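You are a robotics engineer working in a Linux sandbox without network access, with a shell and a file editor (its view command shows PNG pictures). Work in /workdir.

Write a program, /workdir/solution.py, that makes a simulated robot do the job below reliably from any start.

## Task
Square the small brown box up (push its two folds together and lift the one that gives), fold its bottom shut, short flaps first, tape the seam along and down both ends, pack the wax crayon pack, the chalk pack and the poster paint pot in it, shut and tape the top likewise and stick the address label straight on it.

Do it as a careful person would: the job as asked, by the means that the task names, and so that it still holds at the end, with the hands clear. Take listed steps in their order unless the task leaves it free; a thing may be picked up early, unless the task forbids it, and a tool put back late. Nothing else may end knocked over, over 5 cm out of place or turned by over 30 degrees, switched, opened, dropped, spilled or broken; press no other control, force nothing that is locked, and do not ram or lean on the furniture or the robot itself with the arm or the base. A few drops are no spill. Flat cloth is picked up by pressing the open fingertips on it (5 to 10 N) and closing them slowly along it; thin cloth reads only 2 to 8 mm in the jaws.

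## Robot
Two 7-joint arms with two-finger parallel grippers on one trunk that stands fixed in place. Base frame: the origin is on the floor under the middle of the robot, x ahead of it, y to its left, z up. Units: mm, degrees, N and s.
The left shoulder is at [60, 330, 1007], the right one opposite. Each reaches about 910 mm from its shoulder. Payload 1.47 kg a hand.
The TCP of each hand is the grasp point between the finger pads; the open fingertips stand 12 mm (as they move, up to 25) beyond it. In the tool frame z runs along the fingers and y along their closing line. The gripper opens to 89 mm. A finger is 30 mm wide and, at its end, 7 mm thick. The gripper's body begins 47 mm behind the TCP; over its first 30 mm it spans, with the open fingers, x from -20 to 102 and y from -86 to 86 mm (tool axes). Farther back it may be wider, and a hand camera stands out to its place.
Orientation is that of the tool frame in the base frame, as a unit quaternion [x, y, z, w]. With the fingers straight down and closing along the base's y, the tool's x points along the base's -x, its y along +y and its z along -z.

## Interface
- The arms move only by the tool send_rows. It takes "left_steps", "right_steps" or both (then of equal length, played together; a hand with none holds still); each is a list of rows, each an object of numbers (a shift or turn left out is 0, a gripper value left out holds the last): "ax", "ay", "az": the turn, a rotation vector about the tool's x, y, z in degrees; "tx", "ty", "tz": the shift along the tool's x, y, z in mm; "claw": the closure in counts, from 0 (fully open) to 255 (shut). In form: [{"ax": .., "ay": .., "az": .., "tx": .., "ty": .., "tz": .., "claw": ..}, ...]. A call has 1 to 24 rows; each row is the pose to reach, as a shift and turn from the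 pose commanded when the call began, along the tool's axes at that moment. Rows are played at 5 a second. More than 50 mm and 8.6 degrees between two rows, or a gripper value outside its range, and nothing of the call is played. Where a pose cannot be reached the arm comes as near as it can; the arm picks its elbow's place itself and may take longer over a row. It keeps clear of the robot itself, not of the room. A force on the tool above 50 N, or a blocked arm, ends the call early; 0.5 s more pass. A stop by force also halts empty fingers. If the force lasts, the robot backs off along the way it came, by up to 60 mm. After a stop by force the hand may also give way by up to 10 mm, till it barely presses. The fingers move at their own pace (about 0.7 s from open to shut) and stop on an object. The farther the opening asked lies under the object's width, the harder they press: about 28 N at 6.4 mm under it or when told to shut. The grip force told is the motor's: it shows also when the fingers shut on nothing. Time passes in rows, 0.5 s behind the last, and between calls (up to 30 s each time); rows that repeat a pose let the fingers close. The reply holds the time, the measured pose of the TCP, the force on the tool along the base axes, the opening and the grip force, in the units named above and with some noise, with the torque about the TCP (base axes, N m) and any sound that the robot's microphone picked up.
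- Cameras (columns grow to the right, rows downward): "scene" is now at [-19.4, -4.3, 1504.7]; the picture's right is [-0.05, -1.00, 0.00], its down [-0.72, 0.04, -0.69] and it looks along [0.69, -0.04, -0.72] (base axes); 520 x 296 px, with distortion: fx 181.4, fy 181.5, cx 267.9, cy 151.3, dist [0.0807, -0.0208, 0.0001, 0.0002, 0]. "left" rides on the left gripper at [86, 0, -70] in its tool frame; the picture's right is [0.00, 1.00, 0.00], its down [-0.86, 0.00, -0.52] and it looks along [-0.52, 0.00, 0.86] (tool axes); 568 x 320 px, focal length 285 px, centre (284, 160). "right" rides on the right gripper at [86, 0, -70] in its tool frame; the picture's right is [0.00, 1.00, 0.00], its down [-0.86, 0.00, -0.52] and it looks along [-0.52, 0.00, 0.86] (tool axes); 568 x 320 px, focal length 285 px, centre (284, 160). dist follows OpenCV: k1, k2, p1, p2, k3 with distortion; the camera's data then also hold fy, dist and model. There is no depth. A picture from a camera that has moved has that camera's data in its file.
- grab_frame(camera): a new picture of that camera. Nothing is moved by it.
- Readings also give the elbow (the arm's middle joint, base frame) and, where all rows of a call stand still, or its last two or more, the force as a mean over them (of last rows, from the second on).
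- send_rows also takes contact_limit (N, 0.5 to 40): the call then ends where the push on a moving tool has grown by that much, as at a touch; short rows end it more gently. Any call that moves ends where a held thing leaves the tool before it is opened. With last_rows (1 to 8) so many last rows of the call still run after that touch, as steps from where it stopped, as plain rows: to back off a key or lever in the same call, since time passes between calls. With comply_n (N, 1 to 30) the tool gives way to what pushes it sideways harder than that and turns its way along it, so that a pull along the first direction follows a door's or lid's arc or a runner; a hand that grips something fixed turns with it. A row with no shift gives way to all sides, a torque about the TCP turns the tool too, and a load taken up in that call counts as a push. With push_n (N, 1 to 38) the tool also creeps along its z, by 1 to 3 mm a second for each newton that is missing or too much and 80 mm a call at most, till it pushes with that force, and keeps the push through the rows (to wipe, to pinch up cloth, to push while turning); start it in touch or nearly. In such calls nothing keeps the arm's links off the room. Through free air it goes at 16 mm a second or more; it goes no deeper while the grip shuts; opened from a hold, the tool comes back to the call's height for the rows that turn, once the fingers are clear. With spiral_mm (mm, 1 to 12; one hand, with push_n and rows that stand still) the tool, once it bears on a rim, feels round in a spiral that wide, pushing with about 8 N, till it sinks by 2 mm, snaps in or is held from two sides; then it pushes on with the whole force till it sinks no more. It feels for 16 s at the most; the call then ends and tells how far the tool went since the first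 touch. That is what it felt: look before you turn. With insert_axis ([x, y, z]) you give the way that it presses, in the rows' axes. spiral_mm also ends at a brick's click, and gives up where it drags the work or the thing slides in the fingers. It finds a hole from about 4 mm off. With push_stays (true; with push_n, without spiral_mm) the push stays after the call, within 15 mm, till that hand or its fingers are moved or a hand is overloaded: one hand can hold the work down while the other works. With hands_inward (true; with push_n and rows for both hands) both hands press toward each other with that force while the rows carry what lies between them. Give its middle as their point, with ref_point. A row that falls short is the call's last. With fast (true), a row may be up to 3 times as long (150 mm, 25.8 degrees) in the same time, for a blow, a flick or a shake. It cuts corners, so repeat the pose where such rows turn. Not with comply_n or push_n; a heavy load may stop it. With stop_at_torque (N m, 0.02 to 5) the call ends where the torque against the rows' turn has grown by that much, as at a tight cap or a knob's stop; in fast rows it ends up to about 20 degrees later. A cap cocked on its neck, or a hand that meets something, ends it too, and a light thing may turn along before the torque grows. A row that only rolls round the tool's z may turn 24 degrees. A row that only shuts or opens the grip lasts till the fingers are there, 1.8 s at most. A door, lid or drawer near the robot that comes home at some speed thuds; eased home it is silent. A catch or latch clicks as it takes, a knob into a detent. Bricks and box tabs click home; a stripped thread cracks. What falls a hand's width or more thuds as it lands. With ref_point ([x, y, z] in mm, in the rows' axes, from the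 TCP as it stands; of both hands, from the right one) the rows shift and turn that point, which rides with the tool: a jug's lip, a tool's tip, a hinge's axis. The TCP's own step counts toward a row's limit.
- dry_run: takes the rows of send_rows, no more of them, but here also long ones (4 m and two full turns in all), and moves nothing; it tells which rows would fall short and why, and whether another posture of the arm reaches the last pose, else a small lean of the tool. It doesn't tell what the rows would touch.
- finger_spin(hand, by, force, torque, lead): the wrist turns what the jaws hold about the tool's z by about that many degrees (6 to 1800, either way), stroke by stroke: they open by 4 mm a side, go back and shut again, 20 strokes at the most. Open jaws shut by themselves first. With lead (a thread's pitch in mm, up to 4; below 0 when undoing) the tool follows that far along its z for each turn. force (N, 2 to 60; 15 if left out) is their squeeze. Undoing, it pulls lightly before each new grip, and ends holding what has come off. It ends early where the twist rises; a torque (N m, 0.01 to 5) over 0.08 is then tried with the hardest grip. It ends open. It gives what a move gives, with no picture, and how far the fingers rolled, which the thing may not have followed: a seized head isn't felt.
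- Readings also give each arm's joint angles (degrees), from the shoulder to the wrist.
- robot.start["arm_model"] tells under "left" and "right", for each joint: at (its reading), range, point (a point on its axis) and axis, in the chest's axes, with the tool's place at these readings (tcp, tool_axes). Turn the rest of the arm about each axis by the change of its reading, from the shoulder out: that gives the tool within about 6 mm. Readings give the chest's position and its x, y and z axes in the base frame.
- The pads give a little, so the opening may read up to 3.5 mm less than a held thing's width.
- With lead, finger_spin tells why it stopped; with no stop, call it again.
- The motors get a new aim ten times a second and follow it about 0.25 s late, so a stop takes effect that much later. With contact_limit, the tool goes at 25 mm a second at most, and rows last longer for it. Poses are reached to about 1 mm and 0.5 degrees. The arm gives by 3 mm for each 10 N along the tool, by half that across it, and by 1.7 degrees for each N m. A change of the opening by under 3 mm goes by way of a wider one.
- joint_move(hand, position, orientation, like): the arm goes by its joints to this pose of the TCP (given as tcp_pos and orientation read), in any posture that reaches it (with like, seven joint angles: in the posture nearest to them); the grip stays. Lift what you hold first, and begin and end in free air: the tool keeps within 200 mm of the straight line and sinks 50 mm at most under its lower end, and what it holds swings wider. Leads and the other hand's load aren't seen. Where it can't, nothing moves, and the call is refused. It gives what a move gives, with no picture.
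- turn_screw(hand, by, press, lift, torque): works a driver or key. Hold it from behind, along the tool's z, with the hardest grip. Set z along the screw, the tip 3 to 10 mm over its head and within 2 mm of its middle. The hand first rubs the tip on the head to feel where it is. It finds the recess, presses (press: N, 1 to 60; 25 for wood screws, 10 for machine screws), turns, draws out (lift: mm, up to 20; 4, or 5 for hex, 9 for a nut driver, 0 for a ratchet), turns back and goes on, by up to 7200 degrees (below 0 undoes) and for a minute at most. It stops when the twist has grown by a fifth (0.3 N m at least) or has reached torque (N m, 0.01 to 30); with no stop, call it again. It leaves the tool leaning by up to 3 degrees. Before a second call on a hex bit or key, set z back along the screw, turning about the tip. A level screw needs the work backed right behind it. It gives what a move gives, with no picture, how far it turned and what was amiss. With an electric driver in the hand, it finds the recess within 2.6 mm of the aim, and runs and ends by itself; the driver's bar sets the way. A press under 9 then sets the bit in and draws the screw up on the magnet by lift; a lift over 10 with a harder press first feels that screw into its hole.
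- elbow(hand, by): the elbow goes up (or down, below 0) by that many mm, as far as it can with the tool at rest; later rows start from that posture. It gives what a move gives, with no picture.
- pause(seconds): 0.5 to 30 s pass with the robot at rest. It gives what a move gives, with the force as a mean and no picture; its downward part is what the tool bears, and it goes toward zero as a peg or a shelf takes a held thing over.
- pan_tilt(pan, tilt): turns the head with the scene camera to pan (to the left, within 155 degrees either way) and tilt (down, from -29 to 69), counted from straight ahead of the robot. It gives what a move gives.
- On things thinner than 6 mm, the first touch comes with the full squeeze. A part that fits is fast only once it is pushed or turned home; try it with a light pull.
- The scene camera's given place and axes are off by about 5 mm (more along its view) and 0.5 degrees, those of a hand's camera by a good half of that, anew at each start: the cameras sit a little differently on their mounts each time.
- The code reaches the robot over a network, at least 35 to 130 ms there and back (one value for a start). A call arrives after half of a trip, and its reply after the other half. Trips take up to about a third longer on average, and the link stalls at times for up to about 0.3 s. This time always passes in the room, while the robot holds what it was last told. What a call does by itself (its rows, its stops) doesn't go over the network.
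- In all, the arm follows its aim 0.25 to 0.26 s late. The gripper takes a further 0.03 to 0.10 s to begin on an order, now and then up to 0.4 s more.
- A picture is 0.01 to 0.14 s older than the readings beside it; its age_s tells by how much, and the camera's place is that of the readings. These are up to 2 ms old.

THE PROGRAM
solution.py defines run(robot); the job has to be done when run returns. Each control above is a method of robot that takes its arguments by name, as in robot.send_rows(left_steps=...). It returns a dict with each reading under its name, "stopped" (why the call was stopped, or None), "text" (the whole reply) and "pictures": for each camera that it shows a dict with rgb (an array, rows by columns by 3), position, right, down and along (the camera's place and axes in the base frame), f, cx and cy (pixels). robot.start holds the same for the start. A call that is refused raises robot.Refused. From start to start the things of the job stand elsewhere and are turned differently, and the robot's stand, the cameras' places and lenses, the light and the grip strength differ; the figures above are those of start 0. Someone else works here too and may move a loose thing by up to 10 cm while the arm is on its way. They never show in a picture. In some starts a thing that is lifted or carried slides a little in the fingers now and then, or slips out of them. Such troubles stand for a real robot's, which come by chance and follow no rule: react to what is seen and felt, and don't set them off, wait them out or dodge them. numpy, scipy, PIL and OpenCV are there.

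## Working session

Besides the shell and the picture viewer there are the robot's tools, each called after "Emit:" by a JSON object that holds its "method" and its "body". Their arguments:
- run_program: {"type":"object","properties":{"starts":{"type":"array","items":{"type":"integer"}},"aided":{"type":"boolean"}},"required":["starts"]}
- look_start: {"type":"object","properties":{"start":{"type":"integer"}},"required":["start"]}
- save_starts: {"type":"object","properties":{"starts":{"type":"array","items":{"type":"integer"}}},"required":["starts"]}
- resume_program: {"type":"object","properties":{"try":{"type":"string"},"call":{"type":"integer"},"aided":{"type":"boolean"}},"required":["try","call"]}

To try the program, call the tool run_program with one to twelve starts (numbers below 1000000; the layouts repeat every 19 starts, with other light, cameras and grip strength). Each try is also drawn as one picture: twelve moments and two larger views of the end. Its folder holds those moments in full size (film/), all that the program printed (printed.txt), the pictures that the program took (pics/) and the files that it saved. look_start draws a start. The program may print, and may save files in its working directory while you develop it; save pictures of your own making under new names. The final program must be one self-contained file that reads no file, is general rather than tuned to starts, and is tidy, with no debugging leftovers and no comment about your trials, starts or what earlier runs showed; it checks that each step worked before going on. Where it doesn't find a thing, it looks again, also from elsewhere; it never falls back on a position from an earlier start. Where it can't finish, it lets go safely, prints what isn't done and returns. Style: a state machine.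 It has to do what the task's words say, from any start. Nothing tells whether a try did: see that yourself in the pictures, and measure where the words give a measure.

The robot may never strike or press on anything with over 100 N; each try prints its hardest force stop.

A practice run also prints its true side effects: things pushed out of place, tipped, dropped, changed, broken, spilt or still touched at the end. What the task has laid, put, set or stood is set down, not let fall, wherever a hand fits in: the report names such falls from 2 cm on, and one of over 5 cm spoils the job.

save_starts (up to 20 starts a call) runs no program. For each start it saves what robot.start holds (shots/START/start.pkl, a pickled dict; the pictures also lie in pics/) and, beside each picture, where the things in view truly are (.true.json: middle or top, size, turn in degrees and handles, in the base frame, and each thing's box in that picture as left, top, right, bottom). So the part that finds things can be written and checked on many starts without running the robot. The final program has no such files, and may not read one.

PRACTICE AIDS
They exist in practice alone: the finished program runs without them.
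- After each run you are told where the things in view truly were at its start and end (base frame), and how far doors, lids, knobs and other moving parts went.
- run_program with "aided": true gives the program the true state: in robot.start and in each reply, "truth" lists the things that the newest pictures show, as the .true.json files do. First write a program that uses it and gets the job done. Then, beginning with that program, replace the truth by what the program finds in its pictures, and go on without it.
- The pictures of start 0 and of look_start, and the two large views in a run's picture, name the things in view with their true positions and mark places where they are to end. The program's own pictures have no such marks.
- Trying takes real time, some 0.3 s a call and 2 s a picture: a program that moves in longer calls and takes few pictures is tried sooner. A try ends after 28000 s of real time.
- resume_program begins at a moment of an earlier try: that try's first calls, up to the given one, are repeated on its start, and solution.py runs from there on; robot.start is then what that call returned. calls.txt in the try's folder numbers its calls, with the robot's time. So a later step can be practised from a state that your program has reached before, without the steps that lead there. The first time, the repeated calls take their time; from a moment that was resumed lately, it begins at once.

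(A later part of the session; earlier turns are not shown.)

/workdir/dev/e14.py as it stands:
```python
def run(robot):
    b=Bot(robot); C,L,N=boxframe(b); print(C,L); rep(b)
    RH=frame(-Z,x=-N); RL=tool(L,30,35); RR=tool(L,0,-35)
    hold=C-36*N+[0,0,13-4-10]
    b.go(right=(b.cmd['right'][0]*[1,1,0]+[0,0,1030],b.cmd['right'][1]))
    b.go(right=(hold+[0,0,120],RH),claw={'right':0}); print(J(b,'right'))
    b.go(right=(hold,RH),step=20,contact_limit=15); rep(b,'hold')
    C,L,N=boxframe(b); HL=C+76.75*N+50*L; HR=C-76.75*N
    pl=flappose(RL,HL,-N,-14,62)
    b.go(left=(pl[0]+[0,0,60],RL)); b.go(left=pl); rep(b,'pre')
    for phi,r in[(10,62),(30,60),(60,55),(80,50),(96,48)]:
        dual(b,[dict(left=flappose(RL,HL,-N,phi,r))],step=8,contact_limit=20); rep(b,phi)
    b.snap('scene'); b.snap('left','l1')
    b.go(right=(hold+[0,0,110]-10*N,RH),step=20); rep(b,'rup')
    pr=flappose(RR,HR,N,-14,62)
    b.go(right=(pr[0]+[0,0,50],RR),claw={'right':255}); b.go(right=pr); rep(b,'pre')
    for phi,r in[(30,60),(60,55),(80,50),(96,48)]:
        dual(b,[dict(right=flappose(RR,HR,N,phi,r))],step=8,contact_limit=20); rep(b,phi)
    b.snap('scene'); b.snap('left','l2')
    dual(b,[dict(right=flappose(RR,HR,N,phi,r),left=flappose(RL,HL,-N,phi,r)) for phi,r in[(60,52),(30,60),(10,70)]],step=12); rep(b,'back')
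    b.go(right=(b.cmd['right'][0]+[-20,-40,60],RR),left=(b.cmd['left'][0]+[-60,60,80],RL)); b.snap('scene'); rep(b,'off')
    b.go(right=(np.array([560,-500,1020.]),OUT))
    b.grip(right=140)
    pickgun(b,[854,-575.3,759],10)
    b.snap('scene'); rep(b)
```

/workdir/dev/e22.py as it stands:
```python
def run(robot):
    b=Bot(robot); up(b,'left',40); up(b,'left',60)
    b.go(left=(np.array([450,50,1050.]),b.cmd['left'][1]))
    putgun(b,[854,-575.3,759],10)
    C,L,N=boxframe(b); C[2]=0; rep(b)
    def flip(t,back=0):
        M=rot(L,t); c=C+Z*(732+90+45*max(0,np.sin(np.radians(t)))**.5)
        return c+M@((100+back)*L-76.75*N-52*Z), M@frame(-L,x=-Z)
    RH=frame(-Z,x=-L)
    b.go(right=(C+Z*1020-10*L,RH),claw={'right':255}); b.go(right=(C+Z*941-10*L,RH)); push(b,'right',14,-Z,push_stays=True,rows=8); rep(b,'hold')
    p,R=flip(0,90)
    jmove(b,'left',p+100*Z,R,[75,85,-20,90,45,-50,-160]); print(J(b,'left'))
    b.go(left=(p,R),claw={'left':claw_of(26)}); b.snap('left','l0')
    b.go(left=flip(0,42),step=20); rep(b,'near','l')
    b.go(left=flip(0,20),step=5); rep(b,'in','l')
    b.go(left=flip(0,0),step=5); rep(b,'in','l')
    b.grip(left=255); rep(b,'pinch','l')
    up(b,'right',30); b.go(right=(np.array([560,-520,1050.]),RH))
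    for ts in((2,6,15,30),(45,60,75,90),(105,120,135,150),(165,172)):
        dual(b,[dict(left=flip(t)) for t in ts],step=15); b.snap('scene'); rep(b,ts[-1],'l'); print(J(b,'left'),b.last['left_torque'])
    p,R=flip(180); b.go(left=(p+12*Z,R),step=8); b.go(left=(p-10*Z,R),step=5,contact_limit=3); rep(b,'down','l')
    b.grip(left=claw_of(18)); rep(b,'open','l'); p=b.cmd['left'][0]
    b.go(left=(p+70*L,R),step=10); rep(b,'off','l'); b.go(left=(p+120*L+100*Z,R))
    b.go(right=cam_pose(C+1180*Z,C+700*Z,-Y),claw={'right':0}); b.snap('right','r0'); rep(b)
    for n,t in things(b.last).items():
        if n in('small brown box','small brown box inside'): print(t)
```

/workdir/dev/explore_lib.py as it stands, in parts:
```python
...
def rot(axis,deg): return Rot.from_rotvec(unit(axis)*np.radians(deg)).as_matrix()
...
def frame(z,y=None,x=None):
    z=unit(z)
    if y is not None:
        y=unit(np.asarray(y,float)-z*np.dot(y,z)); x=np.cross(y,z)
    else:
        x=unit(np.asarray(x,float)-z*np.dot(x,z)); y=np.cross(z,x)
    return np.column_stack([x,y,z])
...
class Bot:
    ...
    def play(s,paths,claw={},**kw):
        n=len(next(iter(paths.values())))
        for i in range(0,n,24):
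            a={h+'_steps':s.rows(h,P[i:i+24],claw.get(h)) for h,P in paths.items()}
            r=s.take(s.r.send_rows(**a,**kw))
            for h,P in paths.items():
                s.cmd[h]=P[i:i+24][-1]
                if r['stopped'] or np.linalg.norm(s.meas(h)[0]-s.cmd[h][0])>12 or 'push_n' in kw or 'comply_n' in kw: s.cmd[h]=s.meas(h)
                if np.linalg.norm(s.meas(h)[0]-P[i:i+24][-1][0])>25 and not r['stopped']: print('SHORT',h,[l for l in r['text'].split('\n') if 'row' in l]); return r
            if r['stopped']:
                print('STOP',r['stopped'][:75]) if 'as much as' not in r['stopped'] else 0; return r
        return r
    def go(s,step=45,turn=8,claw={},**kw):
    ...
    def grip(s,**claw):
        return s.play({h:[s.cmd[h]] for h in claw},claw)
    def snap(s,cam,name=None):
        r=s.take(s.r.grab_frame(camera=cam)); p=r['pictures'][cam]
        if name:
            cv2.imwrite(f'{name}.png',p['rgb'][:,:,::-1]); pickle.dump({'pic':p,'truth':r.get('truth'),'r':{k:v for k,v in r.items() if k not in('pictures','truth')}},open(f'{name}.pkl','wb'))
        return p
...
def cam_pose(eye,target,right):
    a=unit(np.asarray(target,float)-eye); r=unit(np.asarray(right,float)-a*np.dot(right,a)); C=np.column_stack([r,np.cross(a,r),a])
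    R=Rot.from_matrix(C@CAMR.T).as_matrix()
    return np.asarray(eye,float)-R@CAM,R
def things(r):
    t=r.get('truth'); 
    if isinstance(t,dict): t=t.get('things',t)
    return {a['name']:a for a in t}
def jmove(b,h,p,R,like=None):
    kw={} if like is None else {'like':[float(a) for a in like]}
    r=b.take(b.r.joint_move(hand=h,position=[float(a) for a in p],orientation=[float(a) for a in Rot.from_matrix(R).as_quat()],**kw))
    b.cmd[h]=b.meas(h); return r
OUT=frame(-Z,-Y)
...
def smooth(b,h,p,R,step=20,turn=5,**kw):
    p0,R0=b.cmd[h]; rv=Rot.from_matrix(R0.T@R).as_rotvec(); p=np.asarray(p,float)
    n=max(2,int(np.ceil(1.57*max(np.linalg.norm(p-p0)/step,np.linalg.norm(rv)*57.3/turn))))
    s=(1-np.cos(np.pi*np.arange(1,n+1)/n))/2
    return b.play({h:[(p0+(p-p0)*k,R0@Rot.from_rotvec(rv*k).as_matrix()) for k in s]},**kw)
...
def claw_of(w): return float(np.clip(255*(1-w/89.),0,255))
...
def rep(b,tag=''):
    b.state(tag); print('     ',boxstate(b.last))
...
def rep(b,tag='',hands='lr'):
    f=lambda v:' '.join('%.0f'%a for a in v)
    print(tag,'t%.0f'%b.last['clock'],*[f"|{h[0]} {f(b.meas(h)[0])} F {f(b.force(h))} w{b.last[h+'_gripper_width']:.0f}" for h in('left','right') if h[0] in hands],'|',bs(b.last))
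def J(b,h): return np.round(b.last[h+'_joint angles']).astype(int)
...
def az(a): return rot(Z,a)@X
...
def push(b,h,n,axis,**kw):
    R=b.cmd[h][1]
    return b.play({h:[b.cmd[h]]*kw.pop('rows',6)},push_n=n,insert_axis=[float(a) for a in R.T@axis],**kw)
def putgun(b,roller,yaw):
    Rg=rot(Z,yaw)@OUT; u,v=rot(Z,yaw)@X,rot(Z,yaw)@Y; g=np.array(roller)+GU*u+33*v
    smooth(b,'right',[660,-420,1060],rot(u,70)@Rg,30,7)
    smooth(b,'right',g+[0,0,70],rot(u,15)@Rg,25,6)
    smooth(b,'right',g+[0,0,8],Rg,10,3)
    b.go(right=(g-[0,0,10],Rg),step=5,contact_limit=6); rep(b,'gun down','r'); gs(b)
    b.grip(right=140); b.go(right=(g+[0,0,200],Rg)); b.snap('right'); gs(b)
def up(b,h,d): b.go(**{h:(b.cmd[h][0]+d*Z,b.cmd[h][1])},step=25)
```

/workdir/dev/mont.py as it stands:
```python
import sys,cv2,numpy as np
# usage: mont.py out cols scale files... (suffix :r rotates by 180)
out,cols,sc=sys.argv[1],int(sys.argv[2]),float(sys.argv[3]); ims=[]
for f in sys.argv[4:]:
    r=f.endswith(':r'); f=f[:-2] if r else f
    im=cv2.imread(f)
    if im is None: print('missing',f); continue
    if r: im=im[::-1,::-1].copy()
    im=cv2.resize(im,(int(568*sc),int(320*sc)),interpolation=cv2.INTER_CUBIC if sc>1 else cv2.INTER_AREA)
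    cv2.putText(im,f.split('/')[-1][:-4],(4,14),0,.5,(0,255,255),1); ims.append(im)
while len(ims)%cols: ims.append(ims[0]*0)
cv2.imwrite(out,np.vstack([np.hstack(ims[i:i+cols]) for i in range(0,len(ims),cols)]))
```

View /workdir/m.png

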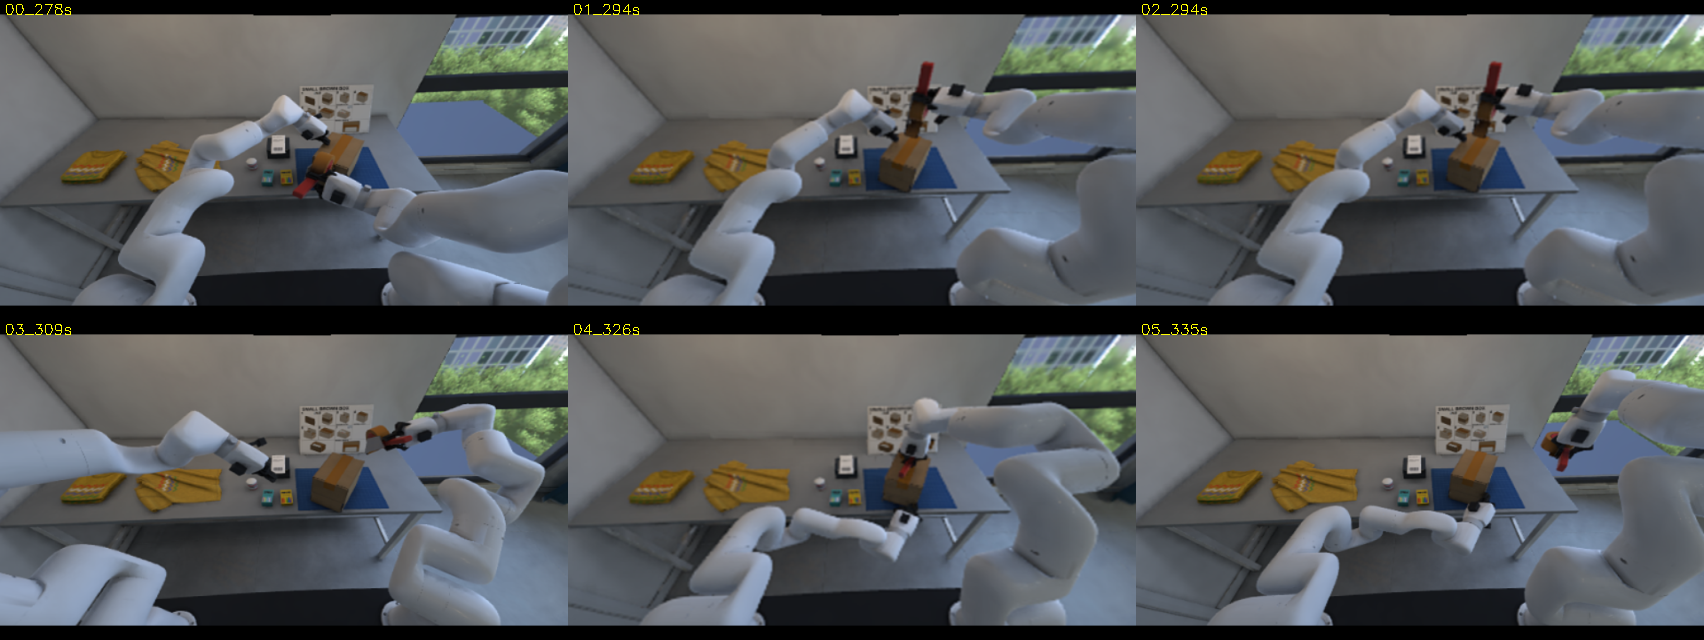

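```bash
cd /workdir && python - <<'EOF'
s=open('dev/explore_lib.py').read()
s=s.replace("    smooth(b,'right',[660,-420,1060],rot(u,70)@Rg,30,7)\n","    R0=b.cmd['right'][1]; smooth(b,'right',[600,-420,1080],R0@Rot.from_rotvec(.55*Rot.from_matrix(R0.T@Rg).as_rotvec()).as_matrix(),35,7); print(J(b,'right'))\n")
s=s.replace("print('STOP',r['stopped'][:75])","print('STOP',r['stopped'][:175])")
open('dev/explore_lib.py','w').write(s)
s=open('dev/e22.py').read()
s=s.replace("up(b,'left',40); up(b,'left',60)","up(b,'left',40)")
s=s.replace("-52*Z)","-71*Z)").replace("claw={'right':255}); b.go(right=(C+Z*941-10*L,RH)); push(b,'right',14","claw={'right':0}); b.go(right=(C+Z*927-10*L,RH)); push(b,'right',25").replace("RH=frame(-Z,x=-L)","RH=frame(-Z,x=-N)")
s=s.replace("[75,85,-20,90,45,-50,-160]","[100,105,-60,76,77,-33,-156]")
open('dev/e22.py','w').write(s)
EOF
cat dev/explore_lib.py dev/e22.py > solution.py
```

```text
(no output)
```

Emit:
{"method": "resume_program", "body": {"try": "runs/027_start16", "call": 164, "aided": true}}

```text
start 16: the program ran to its end; ended at 357 s after 37 calls; force stops 0; side effects: none; picture: runs/029_start16/film.png
truly, at the start (base frame, mm): small brown box middle [673.0, -185.0, 734.0], turned -90.0 degrees; wax crayon pack middle [598.0, 2.0, 741.0], turned -87.0 degrees; small brown box inside top [628.0, -185.0, 810.0], turned -90.0 degrees; chalk pack middle [593.0, 90.0, 748.0], turned -94.0 degrees; poster paint pot middle [687.0, 173.0, 758.0], turned -54.0 degrees; address label middle [803.0, 40.0, 805.0], turned -90.0 degrees; small brown box front bottom flap middle [584.0, -185.0, 734.0], turned to 0.0 degrees (shut 90.0, open 0.0); small brown box left bottom flap middle [588.0, -150.0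, 740.0], turned to 0.0 degrees (shut 90.0, open 0.0); small brown box back bottom flap middle [584.0, -335.0, 743.0], turned to 0.0 degrees (shut 90.0, open 0.0); small brown box left wall middle [673.0, -150.0, 740.0], turned to 2.0 degrees (shut 90.0, open 0.0); label feeder middle [804.0, 40.0, 767.0], turned -90.0 degrees; small brown box back wall middle [673.0, -335.0, 743.0], turned to 178.0 degrees (shut 90.0, open 0.0)
truly, at the end (base frame, mm): small brown box middle [691.0, -191.0, 784.0], turned -34.0 degrees; wax crayon pack middle [598.0, 2.0, 741.0], turned -87.0 degrees; small brown box inside top [648.0, -254.0, 740.0], turned -34.0 degrees; chalk pack middle [593.0, 90.0, 748.0], turned -94.0 degrees; poster paint pot middle [687.0, 173.0, 758.0], turned -54.0 degrees; address label middle [803.0, 40.0, 805.0], turned -90.0 degrees; small brown box left top flap middle [565.0, -198.0, 868.0], turned to 17.3 degrees (shut 90.0, open 0.0); small brown box back top flap middle [605.0, -319.0, 873.0], turned to -0.3 degrees (shut 90.0, open 0.0); small brown box front top flap middle [691.0, -191.0, 873.0], turned to -0.5 degrees (shut 90.0, open 0.0); small brown box left wall middle [556.0, -192.0, 784.0], turned to 89.5 degrees (shut 90.0, open 0.0); small brown box right top flap middle [740.0, -318.0, 869.0], turned to 0.0 degrees (shut 90.0, open 0.0); small brown box back wall middle [605.0, -318.0, 784.0], turned to 90.5 degrees (shut 90.0, open 0.0); small brown box left bottom flap middle [587.0, -213.0, 738.0], turned to 89.9 degrees (shut 90.0, open 0.0); small brown box right wall middle [740.0, -318.0, 784.0], turned to 89.5 degrees (shut 90.0, open 0.0); small brown box back bottom flap middle [626.0, -287.0, 734.0], turned to 90.2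 degrees (shut 90.0, open 0.0); small brown box front bottom flap middle [669.0, -223.0, 734.0], turned to 90.3 degrees (shut 90.0, open 0.0)
truly, parts that move: small brown box front bottom flap turns from 90 (shut) to 0 (open) degrees: 0 at the start, 0 to 90.3 on the way, 90.3 at the end; small brown box left bottom flap turns from 90 (shut) to 0 (open) degrees: 0 at the start, 0 to 90 on the way, 89.9 at the end; small brown box back bottom flap turns from 90 (shut) to 0 (open) degrees: 0 at the start, 0 to 90.3 on the way, 90.2 at the end; small brown box left wall turns from 90 (shut) to 0 (open) degrees: 2 at the start, 2 to 89.6 on the way, 89.5 at the end; small brown box back wall turns from 90 (shut) to 0 (open) degrees: 178 at the start, 90.5 to 178 on the way, 90.5 at the end; small brown box right bottom flap turns from 90 (shut) to 0 (open) degrees: 90 at the start, 89.9 to 90 on the way, 89.9 at the end; small brown box back top flap turns from 90 (shut) to 0 (open) degrees: 0.2 at the start, -0.8 to 2 on the way, -0.3 at the end; small brown box left top flap turns from 90 (shut) to 0 (open) degrees: -0 at the start, -0 to 35.3 on the way, 17.3 at the end
SHORT left ['left hand out of reach, approached as far as the arm can: row 1 (row 1: joint 4 at its end (1 is at the shoulder); short by 17.0 mm and 0.0 degrees)']
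[-30  34   6  61  37 110  14]
gun down t307 |r 671 -574 760 F -1 0 -3 w22 | box[590, -301, 858] y-32 t90 bb=90 fb=90 lw=90 rb=90
   gun [([705.0, -551.0, 759.0], 10.0, 0, [[616.0, -584.0, 759.0]])] T [-0.16, -0.03, 0.01] []
   gun [([706.0, -551.0, 759.0], 10.0, 0, [[616.0, -584.0, 759.0]])] T [-0.02, 0.02, -0.01] []
 t310 |l 653 -158 961 F 0 1 -0 w0 |r 672 -572 961 F 0 -0 0 w40 | box[590, -301, 858] y-32 t90 bb=90 fb=90 lb=90 lw=90 rb=90
hold t318 |l 652 -158 962 F 0 0 -0 w0 |r 643 -238 922 F -7 3 25 w89 | box[592, -298, 858] y-32 t90 bb=90 bt=2 fb=90 ft=-2 lb=90 lw=90 rb=90
[ -6  90  69 124 167  88 -73]
near t326 |l 470 -225 751 F -0 -0 0 w26 | box[593, -298, 858] y-32 t90 bb=90 fb=90 ft=-2 lb=90 rb=90 rw=90
in t328 |l 486 -237 751 F -4 4 2 w26 | box[595, -300, 858] y-32 t90 bb=90 fb=90 ft=-2 lb=90 lt=16 rb=90 rw=90
in t329 |l 502 -248 750 F -5 3 -0 w26 | box[595, -300, 858] y-32 t90 bb=90 fb=90 ft=-2 lb=90 lt=35 rb=90 rw=90
pinch t330 |l 506 -246 749 F -1 4 -0 w4 | box[595, -301, 858] y-32 t90 bb=90 fb=90 lb=90 lt=35 rb=90 rw=90
30 t336 |l 493 -268 831 F 1 -0 -1 w4 | box[612, -277, 925] y-32 t120 bb=90 fb=90 lb=90 lt=35 lw=90 rb=90
[  3 103  76 100 162  74 -49] [-0.06, 0.13, 0.01]
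90 t339 |l 510 -243 942 F 0 -0 -1 w4 | box[656, -206, 942] y-32 t180 fb=90 lt=35 rb=90 rw=90
[ -5 106  90 109 166  71  -6] [-0.02, 0.13, 0.03]
150 t342 |l 564 -157 953 F 0 0 -1 w4 | box[681, -165, 858] y-32 t120 fb=90 lt=35 rb=90 rw=90
[-21 104  89 116 170  63  55] [0.06, 0.04, 0.01]
172 t344 |l 583 -127 919 F 0 0 -1 w4 | box[680, -169, 811] y-32 t99 fb=90 lt=35 rb=90 rw=90
[-26 102  84 116 166  58  82] [0.1, 0.11, 0.02]
down t348 |l 588 -117 894 F -0 -1 1 w4 | box[677, -172, 785] y-32 t90 fb=90 lt=35 rb=90 rw=90
open t349 |l 588 -117 894 F 0 0 1 w18 | box[691, -191, 784] y-34 t90 fb=90 lt=17 rb=90 rw=90
off t351 |l 528 -80 895 F -0 0 0 w18 | box[691, -191, 784] y-34 t90 fb=90 lt=17 rb=90 rw=90
 t357 |l 486 -54 994 F -0 0 0 w18 |r 593 -238 1075 F 0 0 -0 w89 | box[691, -191, 784] y-34 t90 bb=90 fb=90 lb=90 lt=17 rw=90
{'name': 'small brown box', 'centre': [691.0, -191.0, 784.0], 'size': [220.0, 101.0, 4.0], 'yaw': -34.0, 'tilt': 90, 'foot_top_z': [734.0, 835.0]}
{'name': 'small brown box inside', 'top': [648.0, -254.0, 740.0], 'size': [208.0, 138.0], 'yaw': -34.0}
```

```bash
cd /workdir && tail -2 runs/029_start16/calls.txt; cat > dev/e23.py <<'EOF'
def upframe(b):
    b.snap('scene'); t=things(b.last)['small brown box inside']; L=az(t['yaw']+180)
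    return np.array(t['top'])*[1,1,0],L,rot(Z,-90)@L
def item(b,n):
    t=things(b.last).get(n); return t and (t['centre'],t['yaw'],t['tilt'])
def run(robot):
    b=Bot(robot); b.go(left=(np.array([400,300,1080.]),b.cmd['left'][1]))
    C,L,N=upframe(b); RH=frame(-Z,x=-L); P=C+15*L
    b.go(right=(P+960*Z,RH),claw={'right':claw_of(20)}); b.go(right=(P+812*Z,RH),step=25,contact_limit=4); rep(b,'in','r')
    for w,z in((55,808),(68,802),(80,796),(89,790)):
        b.go(right=(P+z*Z,RH),claw={'right':claw_of(w)}); rep(b,w,'r')
    b.grip(right=claw_of(20)); b.go(right=(P+980*Z,RH)); rep(b,'out','r')
    for name,c,yaw,w,h,z0 in(('wax crayon pack',[598,2],3,55,22,740),('chalk pack',[593,90],-4,48,36,762)):
        R=rot(Z,yaw)@OUT; g=np.array([*c,730+h+13.])+R[:,0]*15
        b.go(right=(g*[1,1,0]+980*Z-[30,40,0],R),claw={'right':claw_of(w+22)}); b.go(right=(g+70*Z,R)); b.snap('right','i%d'%w); b.go(right=(g,R),step=25); b.grip(right=255); rep(b,'grip','r')
        b.go(right=(g+60*Z,R),step=20); b.go(right=(g*[1,1,0]+980*Z-[30,40,0],R),step=30); b.snap('right','h%d'%w); print(item(b,name))
        C,L,N=upframe(b); R=frame(-Z,x=rot(Z,30)@-L); P=C+20*L
        b.go(right=(P+980*Z,R),step=30); b.snap('right','o%d'%w)
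        b.go(right=(P+(z0+h+3)*Z,R),step=25,contact_limit=3); rep(b,'set','r'); print(item(b,name))
        b.grip(right=claw_of(w+5)); rep(b,'open','r'); b.snap('right','s%d'%w)
        up(b,'right',25); b.grip(right=claw_of(20)); b.go(right=(P+980*Z,R)); rep(b,'out','r'); print(item(b,name))
    b.go(right=cam_pose(C+1130*Z,C+700*Z,-Y),claw={'right':0}); b.snap('right','r0'); rep(b)
    b.go(right=(np.array([450,-450,1080.]),OUT))
    jmove(b,'left',[400,300,1080],OUT,[0,0,0,90,0,90,0]); b.grip(left=0)
    b.go(left=cam_pose([660,40,960],[780,40,805],-Y)); b.snap('left','lab0')
    b.go(left=cam_pose([680,170,900],[750,40,800],az(-150))); b.snap('left','lab1')
    print([t for n,t in things(b.last).items() if 'label' in n])
EOF
cat dev/explore_lib.py dev/e23.py > solution.py
```

```text
200 356.6 s send_rows
201 356.7 s grab_frame
```

Emit:
{"method": "resume_program", "body": {"try": "runs/029_start16", "call": 200, "aided": true}}

```text
start 16: the program crashed; ended at 357 s after 2 calls; force stops 0; side effects: none; picture: runs/030_start16/film.png
truly, at the start (base frame, mm): small brown box middle [673.0, -185.0, 734.0], turned -90.0 degrees; wax crayon pack middle [598.0, 2.0, 741.0], turned -87.0 degrees; small brown box inside top [628.0, -185.0, 810.0], turned -90.0 degrees; chalk pack middle [593.0, 90.0, 748.0], turned -94.0 degrees; poster paint pot middle [687.0, 173.0, 758.0], turned -54.0 degrees; address label middle [803.0, 40.0, 805.0], turned -90.0 degrees; small brown box front bottom flap middle [584.0, -185.0, 734.0], turned to 0.0 degrees (shut 90.0, open 0.0); small brown box left bottom flap middle [588.0, -150.0, 740.0], turned to 0.0 degrees (shut 90.0, open 0.0); small brown box back bottom flap middle [584.0, -335.0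, 743.0], turned to 0.0 degrees (shut 90.0, open 0.0); small brown box left wall middle [673.0, -150.0, 740.0], turned to 2.0 degrees (shut 90.0, open 0.0); label feeder middle [804.0, 40.0, 767.0], turned -90.0 degrees; small brown box back wall middle [673.0, -335.0, 743.0], turned to 178.0 degrees (shut 90.0, open 0.0)
truly, at the end (base frame, mm): small brown box middle [687.0, -191.0, 784.0], turned -34.0 degrees; wax crayon pack middle [598.0, 2.0, 741.0], turned -87.0 degrees; small brown box inside top [645.0, -255.0, 740.0], turned -34.0 degrees; chalk pack middle [593.0, 90.0, 748.0], turned -94.0 degrees; poster paint pot middle [687.0, 173.0, 758.0], turned -54.0 degrees; address label middle [803.0, 40.0, 805.0], turned -90.0 degrees; small brown box left top flap middle [562.0, -200.0, 867.0], turned to 18.6 degrees (shut 90.0, open 0.0); small brown box back top flap middle [603.0, -319.0, 873.0], turned to -0.2 degrees (shut 90.0, open 0.0); small brown box front top flap middle [687.0, -190.0, 873.0], turned to -0.6 degrees (shut 90.0, open 0.0); small brown box right top flap middle [738.0, -317.0, 869.0], turned to 0.0 degrees (shut 90.0, open 0.0); small brown box left wall middle [552.0, -193.0, 784.0], turned to 89.5 degrees (shut 90.0, open 0.0); small brown box back wall middle [603.0, -319.0, 784.0], turned to 90.5 degrees (shut 90.0, open 0.0); small brown box right wall middle [738.0, -317.0, 784.0], turned to 89.5 degrees (shut 90.0, open 0.0); small brown box left bottom flap middle [584.0, -214.0, 738.0], turned to 89.9 degrees (shut 90.0, open 0.0); small brown box back bottom flap middle [624.0, -287.0, 734.0], turned to 90.2 degrees (shut 90.0, open 0.0); small brown box front bottom flap middle [666.0, -223.0, 734.0], turned to 90.3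 degrees (shut 90.0, open 0.0)
truly, parts that move: small brown box front bottom flap turns from 90 (shut) to 0 (open) degrees: 0 at the start, 0 to 90.3 on the way, 90.3 at the end; small brown box left bottom flap turns from 90 (shut) to 0 (open) degrees: 0 at the start, 0 to 89.9 on the way, 89.9 at the end; small brown box back bottom flap turns from 90 (shut) to 0 (open) degrees: 0 at the start, 0 to 90.3 on the way, 90.2 at the end; small brown box left wall turns from 90 (shut) to 0 (open) degrees: 2 at the start, 2 to 89.6 on the way, 89.5 at the end; small brown box back wall turns from 90 (shut) to 0 (open) degrees: 178 at the start, 90.5 to 178 on the way, 90.5 at the end; small brown box right bottom flap turns from 90 (shut) to 0 (open) degrees: 90 at the start, 89.9 to 90 on the way, 89.9 at the end; small brown box back top flap turns from 90 (shut) to 0 (open) degrees: 0.2 at the start, -0.8 to 2.1 on the way, -0.2 at the end; small brown box left top flap turns from 90 (shut) to 0 (open) degrees: -0 at the start, -0 to 36.9 on the way, 18.6 at the end
SHORT left ['left hand out of reach, approached as far as the arm can: row 3 (row 3: joint 2, 5 at its end (1 is at the shoulder); short by 43.0 mm and 1.0 degrees)']
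Traceback (most recent call last):
  File "solution.py", line 191, in run
    C,L,N=upframe(b); RH=frame(-Z,x=-L); P=C+15*L
          ~~~~~~~^^^
  File "solution.py", line 185, in upframe
    b.snap('scene'); t=things(b.last)['small brown box inside']; L=az(t['yaw']+180)
                       ~~~~~~~~~~~~~~^^^^^^^^^^^^^^^^^^^^^^^^^^
KeyError: 'small brown box inside'
```

```bash
cd /workdir && python - <<'EOF'
s=open('dev/e23.py').read()
s=s.replace("b=Bot(robot); b.go(left=(np.array([400,300,1080.]),b.cmd['left'][1]))","b=Bot(robot); jmove(b,'left',[400,300,1080],OUT,[0,0,0,90,0,90,0])")
s=s.replace("    b.snap('scene'); t=things(b.last)['small brown box inside']; L=az(t['yaw']+180)\n    return np.array(t['top'])*[1,1,0],L,rot(Z,-90)@L","    b.snap('scene'); t=things(b.last)['small brown box']; L=az(t['yaw']+180); N=rot(Z,-90)@L\n    return np.array(t['centre'])*[1,1,0]-76.75*N,L,N")
s=s.replace("    jmove(b,'left',[400,300,1080],OUT,[0,0,0,90,0,90,0]); b.grip(left=0)","    b.grip(left=0)")
open('dev/e23.py','w').write(s)
EOF
cat dev/explore_lib.py dev/e23.py > solution.py
```

```text
(no output)
```

Emit:
{"method": "resume_program", "body": {"try": "runs/029_start16", "call": 200, "aided": true}}

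```text
start 16: the program ran to its end; ended at 437 s after 52 calls; force stops 0; side effects: paint shirt is still touched; picture: runs/031_start16/film.png
truly, at the start (base frame, mm): small brown box middle [673.0, -185.0, 734.0], turned -90.0 degrees; wax crayon pack middle [598.0, 2.0, 741.0], turned -87.0 degrees; small brown box inside top [628.0, -185.0, 810.0], turned -90.0 degrees; chalk pack middle [593.0, 90.0, 748.0], turned -94.0 degrees; poster paint pot middle [687.0, 173.0, 758.0], turned -54.0 degrees; address label middle [803.0, 40.0, 805.0], turned -90.0 degrees; small brown box front bottom flap middle [584.0, -185.0, 734.0], turned to 0.0 degrees (shut 90.0, open 0.0); small brown box left bottom flap middle [588.0, -150.0, 740.0], turned to 0.0 degrees (shut 90.0, open 0.0); small brown box back bottom flap middle [584.0, -335.0, 743.0], turned to 0.0 degrees (shut 90.0, open 0.0); small brown box left wall middle [673.0, -150.0, 740.0], turned to 2.0 degrees (shut 90.0, open 0.0); label feeder middle [804.0, 40.0, 767.0], turned -90.0 degrees; small brown box back wall middle [673.0, -335.0, 743.0], turned to 178.0 degrees (shut 90.0, open 0.0)
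truly, at the end (base frame, mm): small brown box middle [689.0, -192.0, 784.0], turned -34.0 degrees; wax crayon pack middle [696.0, -266.0, 751.0], turned -120.0 degrees; address label middle [803.0, 40.0, 805.0], turned -90.0 degrees; label feeder middle [804.0, 40.0, 767.0], turned -90.0 degrees; small brown box back top flap middle [601.0, -326.0, 873.0], turned to -9.5 degrees (shut 90.0, open 0.0); small brown box front top flap middle [693.0, -186.0, 873.0], turned to -10.5 degrees (shut 90.0, open 0.0); small brown box left wall middle [553.0, -194.0, 784.0], turned to 89.5 degrees (shut 90.0, open 0.0); small brown box front bottom flap middle [668.0, -224.0, 734.0], turned to 90.2 degrees (shut 90.0, open 0.0); small brown box left top flap middle [564.0, -201.0, 867.0], turned to 18.8 degrees (shut 90.0, open 0.0); small brown box back wall middle [605.0, -321.0, 784.0], turned to 90.5 degrees (shut 90.0, open 0.0); small brown box right top flap middle [740.0, -318.0, 869.0], turned to 0.0 degrees (shut 90.0, open 0.0); small brown box right bottom flap middle [708.0, -297.0, 738.0], turned to 89.9 degrees (shut 90.0, open 0.0); small brown box right wall middle [740.0, -318.0, 784.0], turned to 89.5 degrees (shut 90.0, open 0.0); red tape gun middle [704.0, -551.0, 759.0], turned 10.0 degrees
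truly, parts that move: small brown box front bottom flap turns from 90 (shut) to 0 (open) degrees: 0 at the start, 0 to 90.3 on the way, 90.2 at the end; small brown box left bottom flap turns from 90 (shut) to 0 (open) degrees: 0 at the start, 0 to 89.9 on the way, 89.9 at the end; small brown box back bottom flap turns from 90 (shut) to 0 (open) degrees: 0 at the start, 0 to 90.1 on the way, 90.1 at the end; small brown box left wall turns from 90 (shut) to 0 (open) degrees: 2 at the start, 2 to 89.5 on the way, 89.5 at the end; small brown box back wall turns from 90 (shut) to 0 (open) degrees: 178 at the start, 90.4 to 178 on the way, 90.5 at the end; small brown box left top flap turns from 90 (shut) to 0 (open) degrees: 18.6 at the start, 18.6 to 19 on the way, 18.8 at the end; small brown box back top flap turns from 90 (shut) to 0 (open) degrees: -0.2 at the start, -25.5 to -0.2 on the way, -9.5 at the end; small brown box front top flap turns from 90 (shut) to 0 (open) degrees: -0.6 at the start, -27.4 to -0.6 on the way, -10.5 at the end
in t368 |r 631 -246 810 F -0 0 0 w20 | box[687, -191, 784] y-34 t90 fb=90 lt=19 rb=90 rw=90
55 t370 |r 632 -246 808 F -0 -0 -1 w54 | box[687, -191, 784] y-34 t90 fb=90 lt=19 rb=90 rw=90
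68 t371 |r 632 -246 803 F -1 2 2 w65 | box[688, -190, 784] y-34 t90 bt=-8 fb=90 ft=-9 lt=19 rb=90 rw=90
80 t372 |r 633 -247 797 F -1 -0 4 w76 | box[688, -192, 784] y-34 t90 bt=-18 fb=90 ft=-19 lt=19 rb=90 rw=90
89 t373 |r 633 -247 791 F -2 0 3 w86 | box[688, -192, 784] y-34 t90 bt=-26 fb=90 ft=-27 lt=19 rb=90 rw=90
out t377 |r 632 -247 979 F -0 -0 -1 w20 | box[688, -192, 784] y-34 t90 bt=-10 fb=90 ft=-10 lt=19 rb=90 rw=90
grip t385 |r 614 2 764 F 0 0 1 w55 | box[688, -192, 784] y-34 t90 bt=-10 fb=90 ft=-10 lt=19 rb=90 rw=90
([567.0, -38.0, 954.0], -87.0, 0)
set t394 |r 628 -244 937 F 0 -1 0 w55 | box[688, -192, 784] y-34 t90 bb=90 bt=-10 fb=90 ft=-10 lb=90 lt=19 rw=90
([612.0, -242.0, 914.0], -94.0, 0)
open t395 |r 628 -244 937 F 0 -0 -0 w60 | box[688, -192, 784] y-34 t90 bb=90 bt=-10 fb=90 ft=-10 lb=90 lt=19 rw=90
out t398 |r 629 -245 981 F -0 1 0 w20 | box[688, -192, 784] y-34 t90 bb=90 bt=-10 fb=90 ft=-10 lb=90 lt=19 rw=90
([696.0, -267.0, 750.0], -120.0, 180)
grip t406 |r 607 88 781 F -1 -1 3 w48 | box[688, -192, 784] y-34 t90 bt=-10 fb=90 ft=-10 lt=19 rb=90 rw=90
([563.0, 49.0, 947.0], -94.0, 0)
set t420 |r 628 -246 810 F 0 0 0 w48 | box[689, -192, 784] y-34 t90 bb=90 bt=-10 fb=90 ft=-10 lb=90 lt=19 rb=90 rw=90
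([615.0, -245.0, 777.0], -94.0, 0)
open t422 |r 628 -246 810 F -0 0 0 w53 | box[689, -192, 784] y-34 t90 bb=90 bt=-10 fb=90 ft=-10 lb=90 lt=19 rb=90 rw=90
out t425 |r 631 -244 980 F 1 -0 -1 w20 | box[689, -192, 784] y-34 t90 bb=90 bt=-10 fb=90 ft=-10 lb=90 lt=19 rw=90
([611.0, -246.0, 768.0], -93.0, 15)
 t427 |l 400 300 1080 F 0 -0 -0 w18 |r 609 -256 1025 F 0 0 -0 w89 | box[689, -192, 784] y-34 t90 bb=90 bt=-10 fb=90 ft=-10 lb=90 lt=19 rb=90 rw=90
STOP stopped in row 8 (left hand): the arm was blocked (hand on something outside); the commanded pose is now the measured one
[{'name': 'address label', 'centre': [803.0, 40.0, 805.0], 'size': [70.0, 164.0, 0.0], 'yaw': -90.0, 'tilt': 0, 'foot_top_z': [804.0, 806.0]}, {'name': 'label feeder', 'centre': [804.0, 40.0, 767.0], 'size': [120.0, 118.0, 75.0], 'yaw': -90.0, 'tilt': 0, 'foot_top_z': [730.0, 805.0]}]
```

```bash
cd /workdir && python dev/mont.py m.png 3 1 runs/031_start16/{i55,h55,o55,s48,r0,lab0,lab1}.png runs/003_start16/lab{2,3}.png; grep -n " 42[5-9]\.\| 43[0-9]\." runs/031_start16/calls.txt
```

```text
244:244 425.3 s send_rows
245:245 426.7 s send_rows
246:246 426.8 s grab_frame
247:247 428.7 s send_rows
248:248 430.1 s send_rows
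249:249 433.2 s send_rows
250:250 433.3 s grab_frame
251:251 437.2 s send_rows
252:252 437.3 s grab_frame
```

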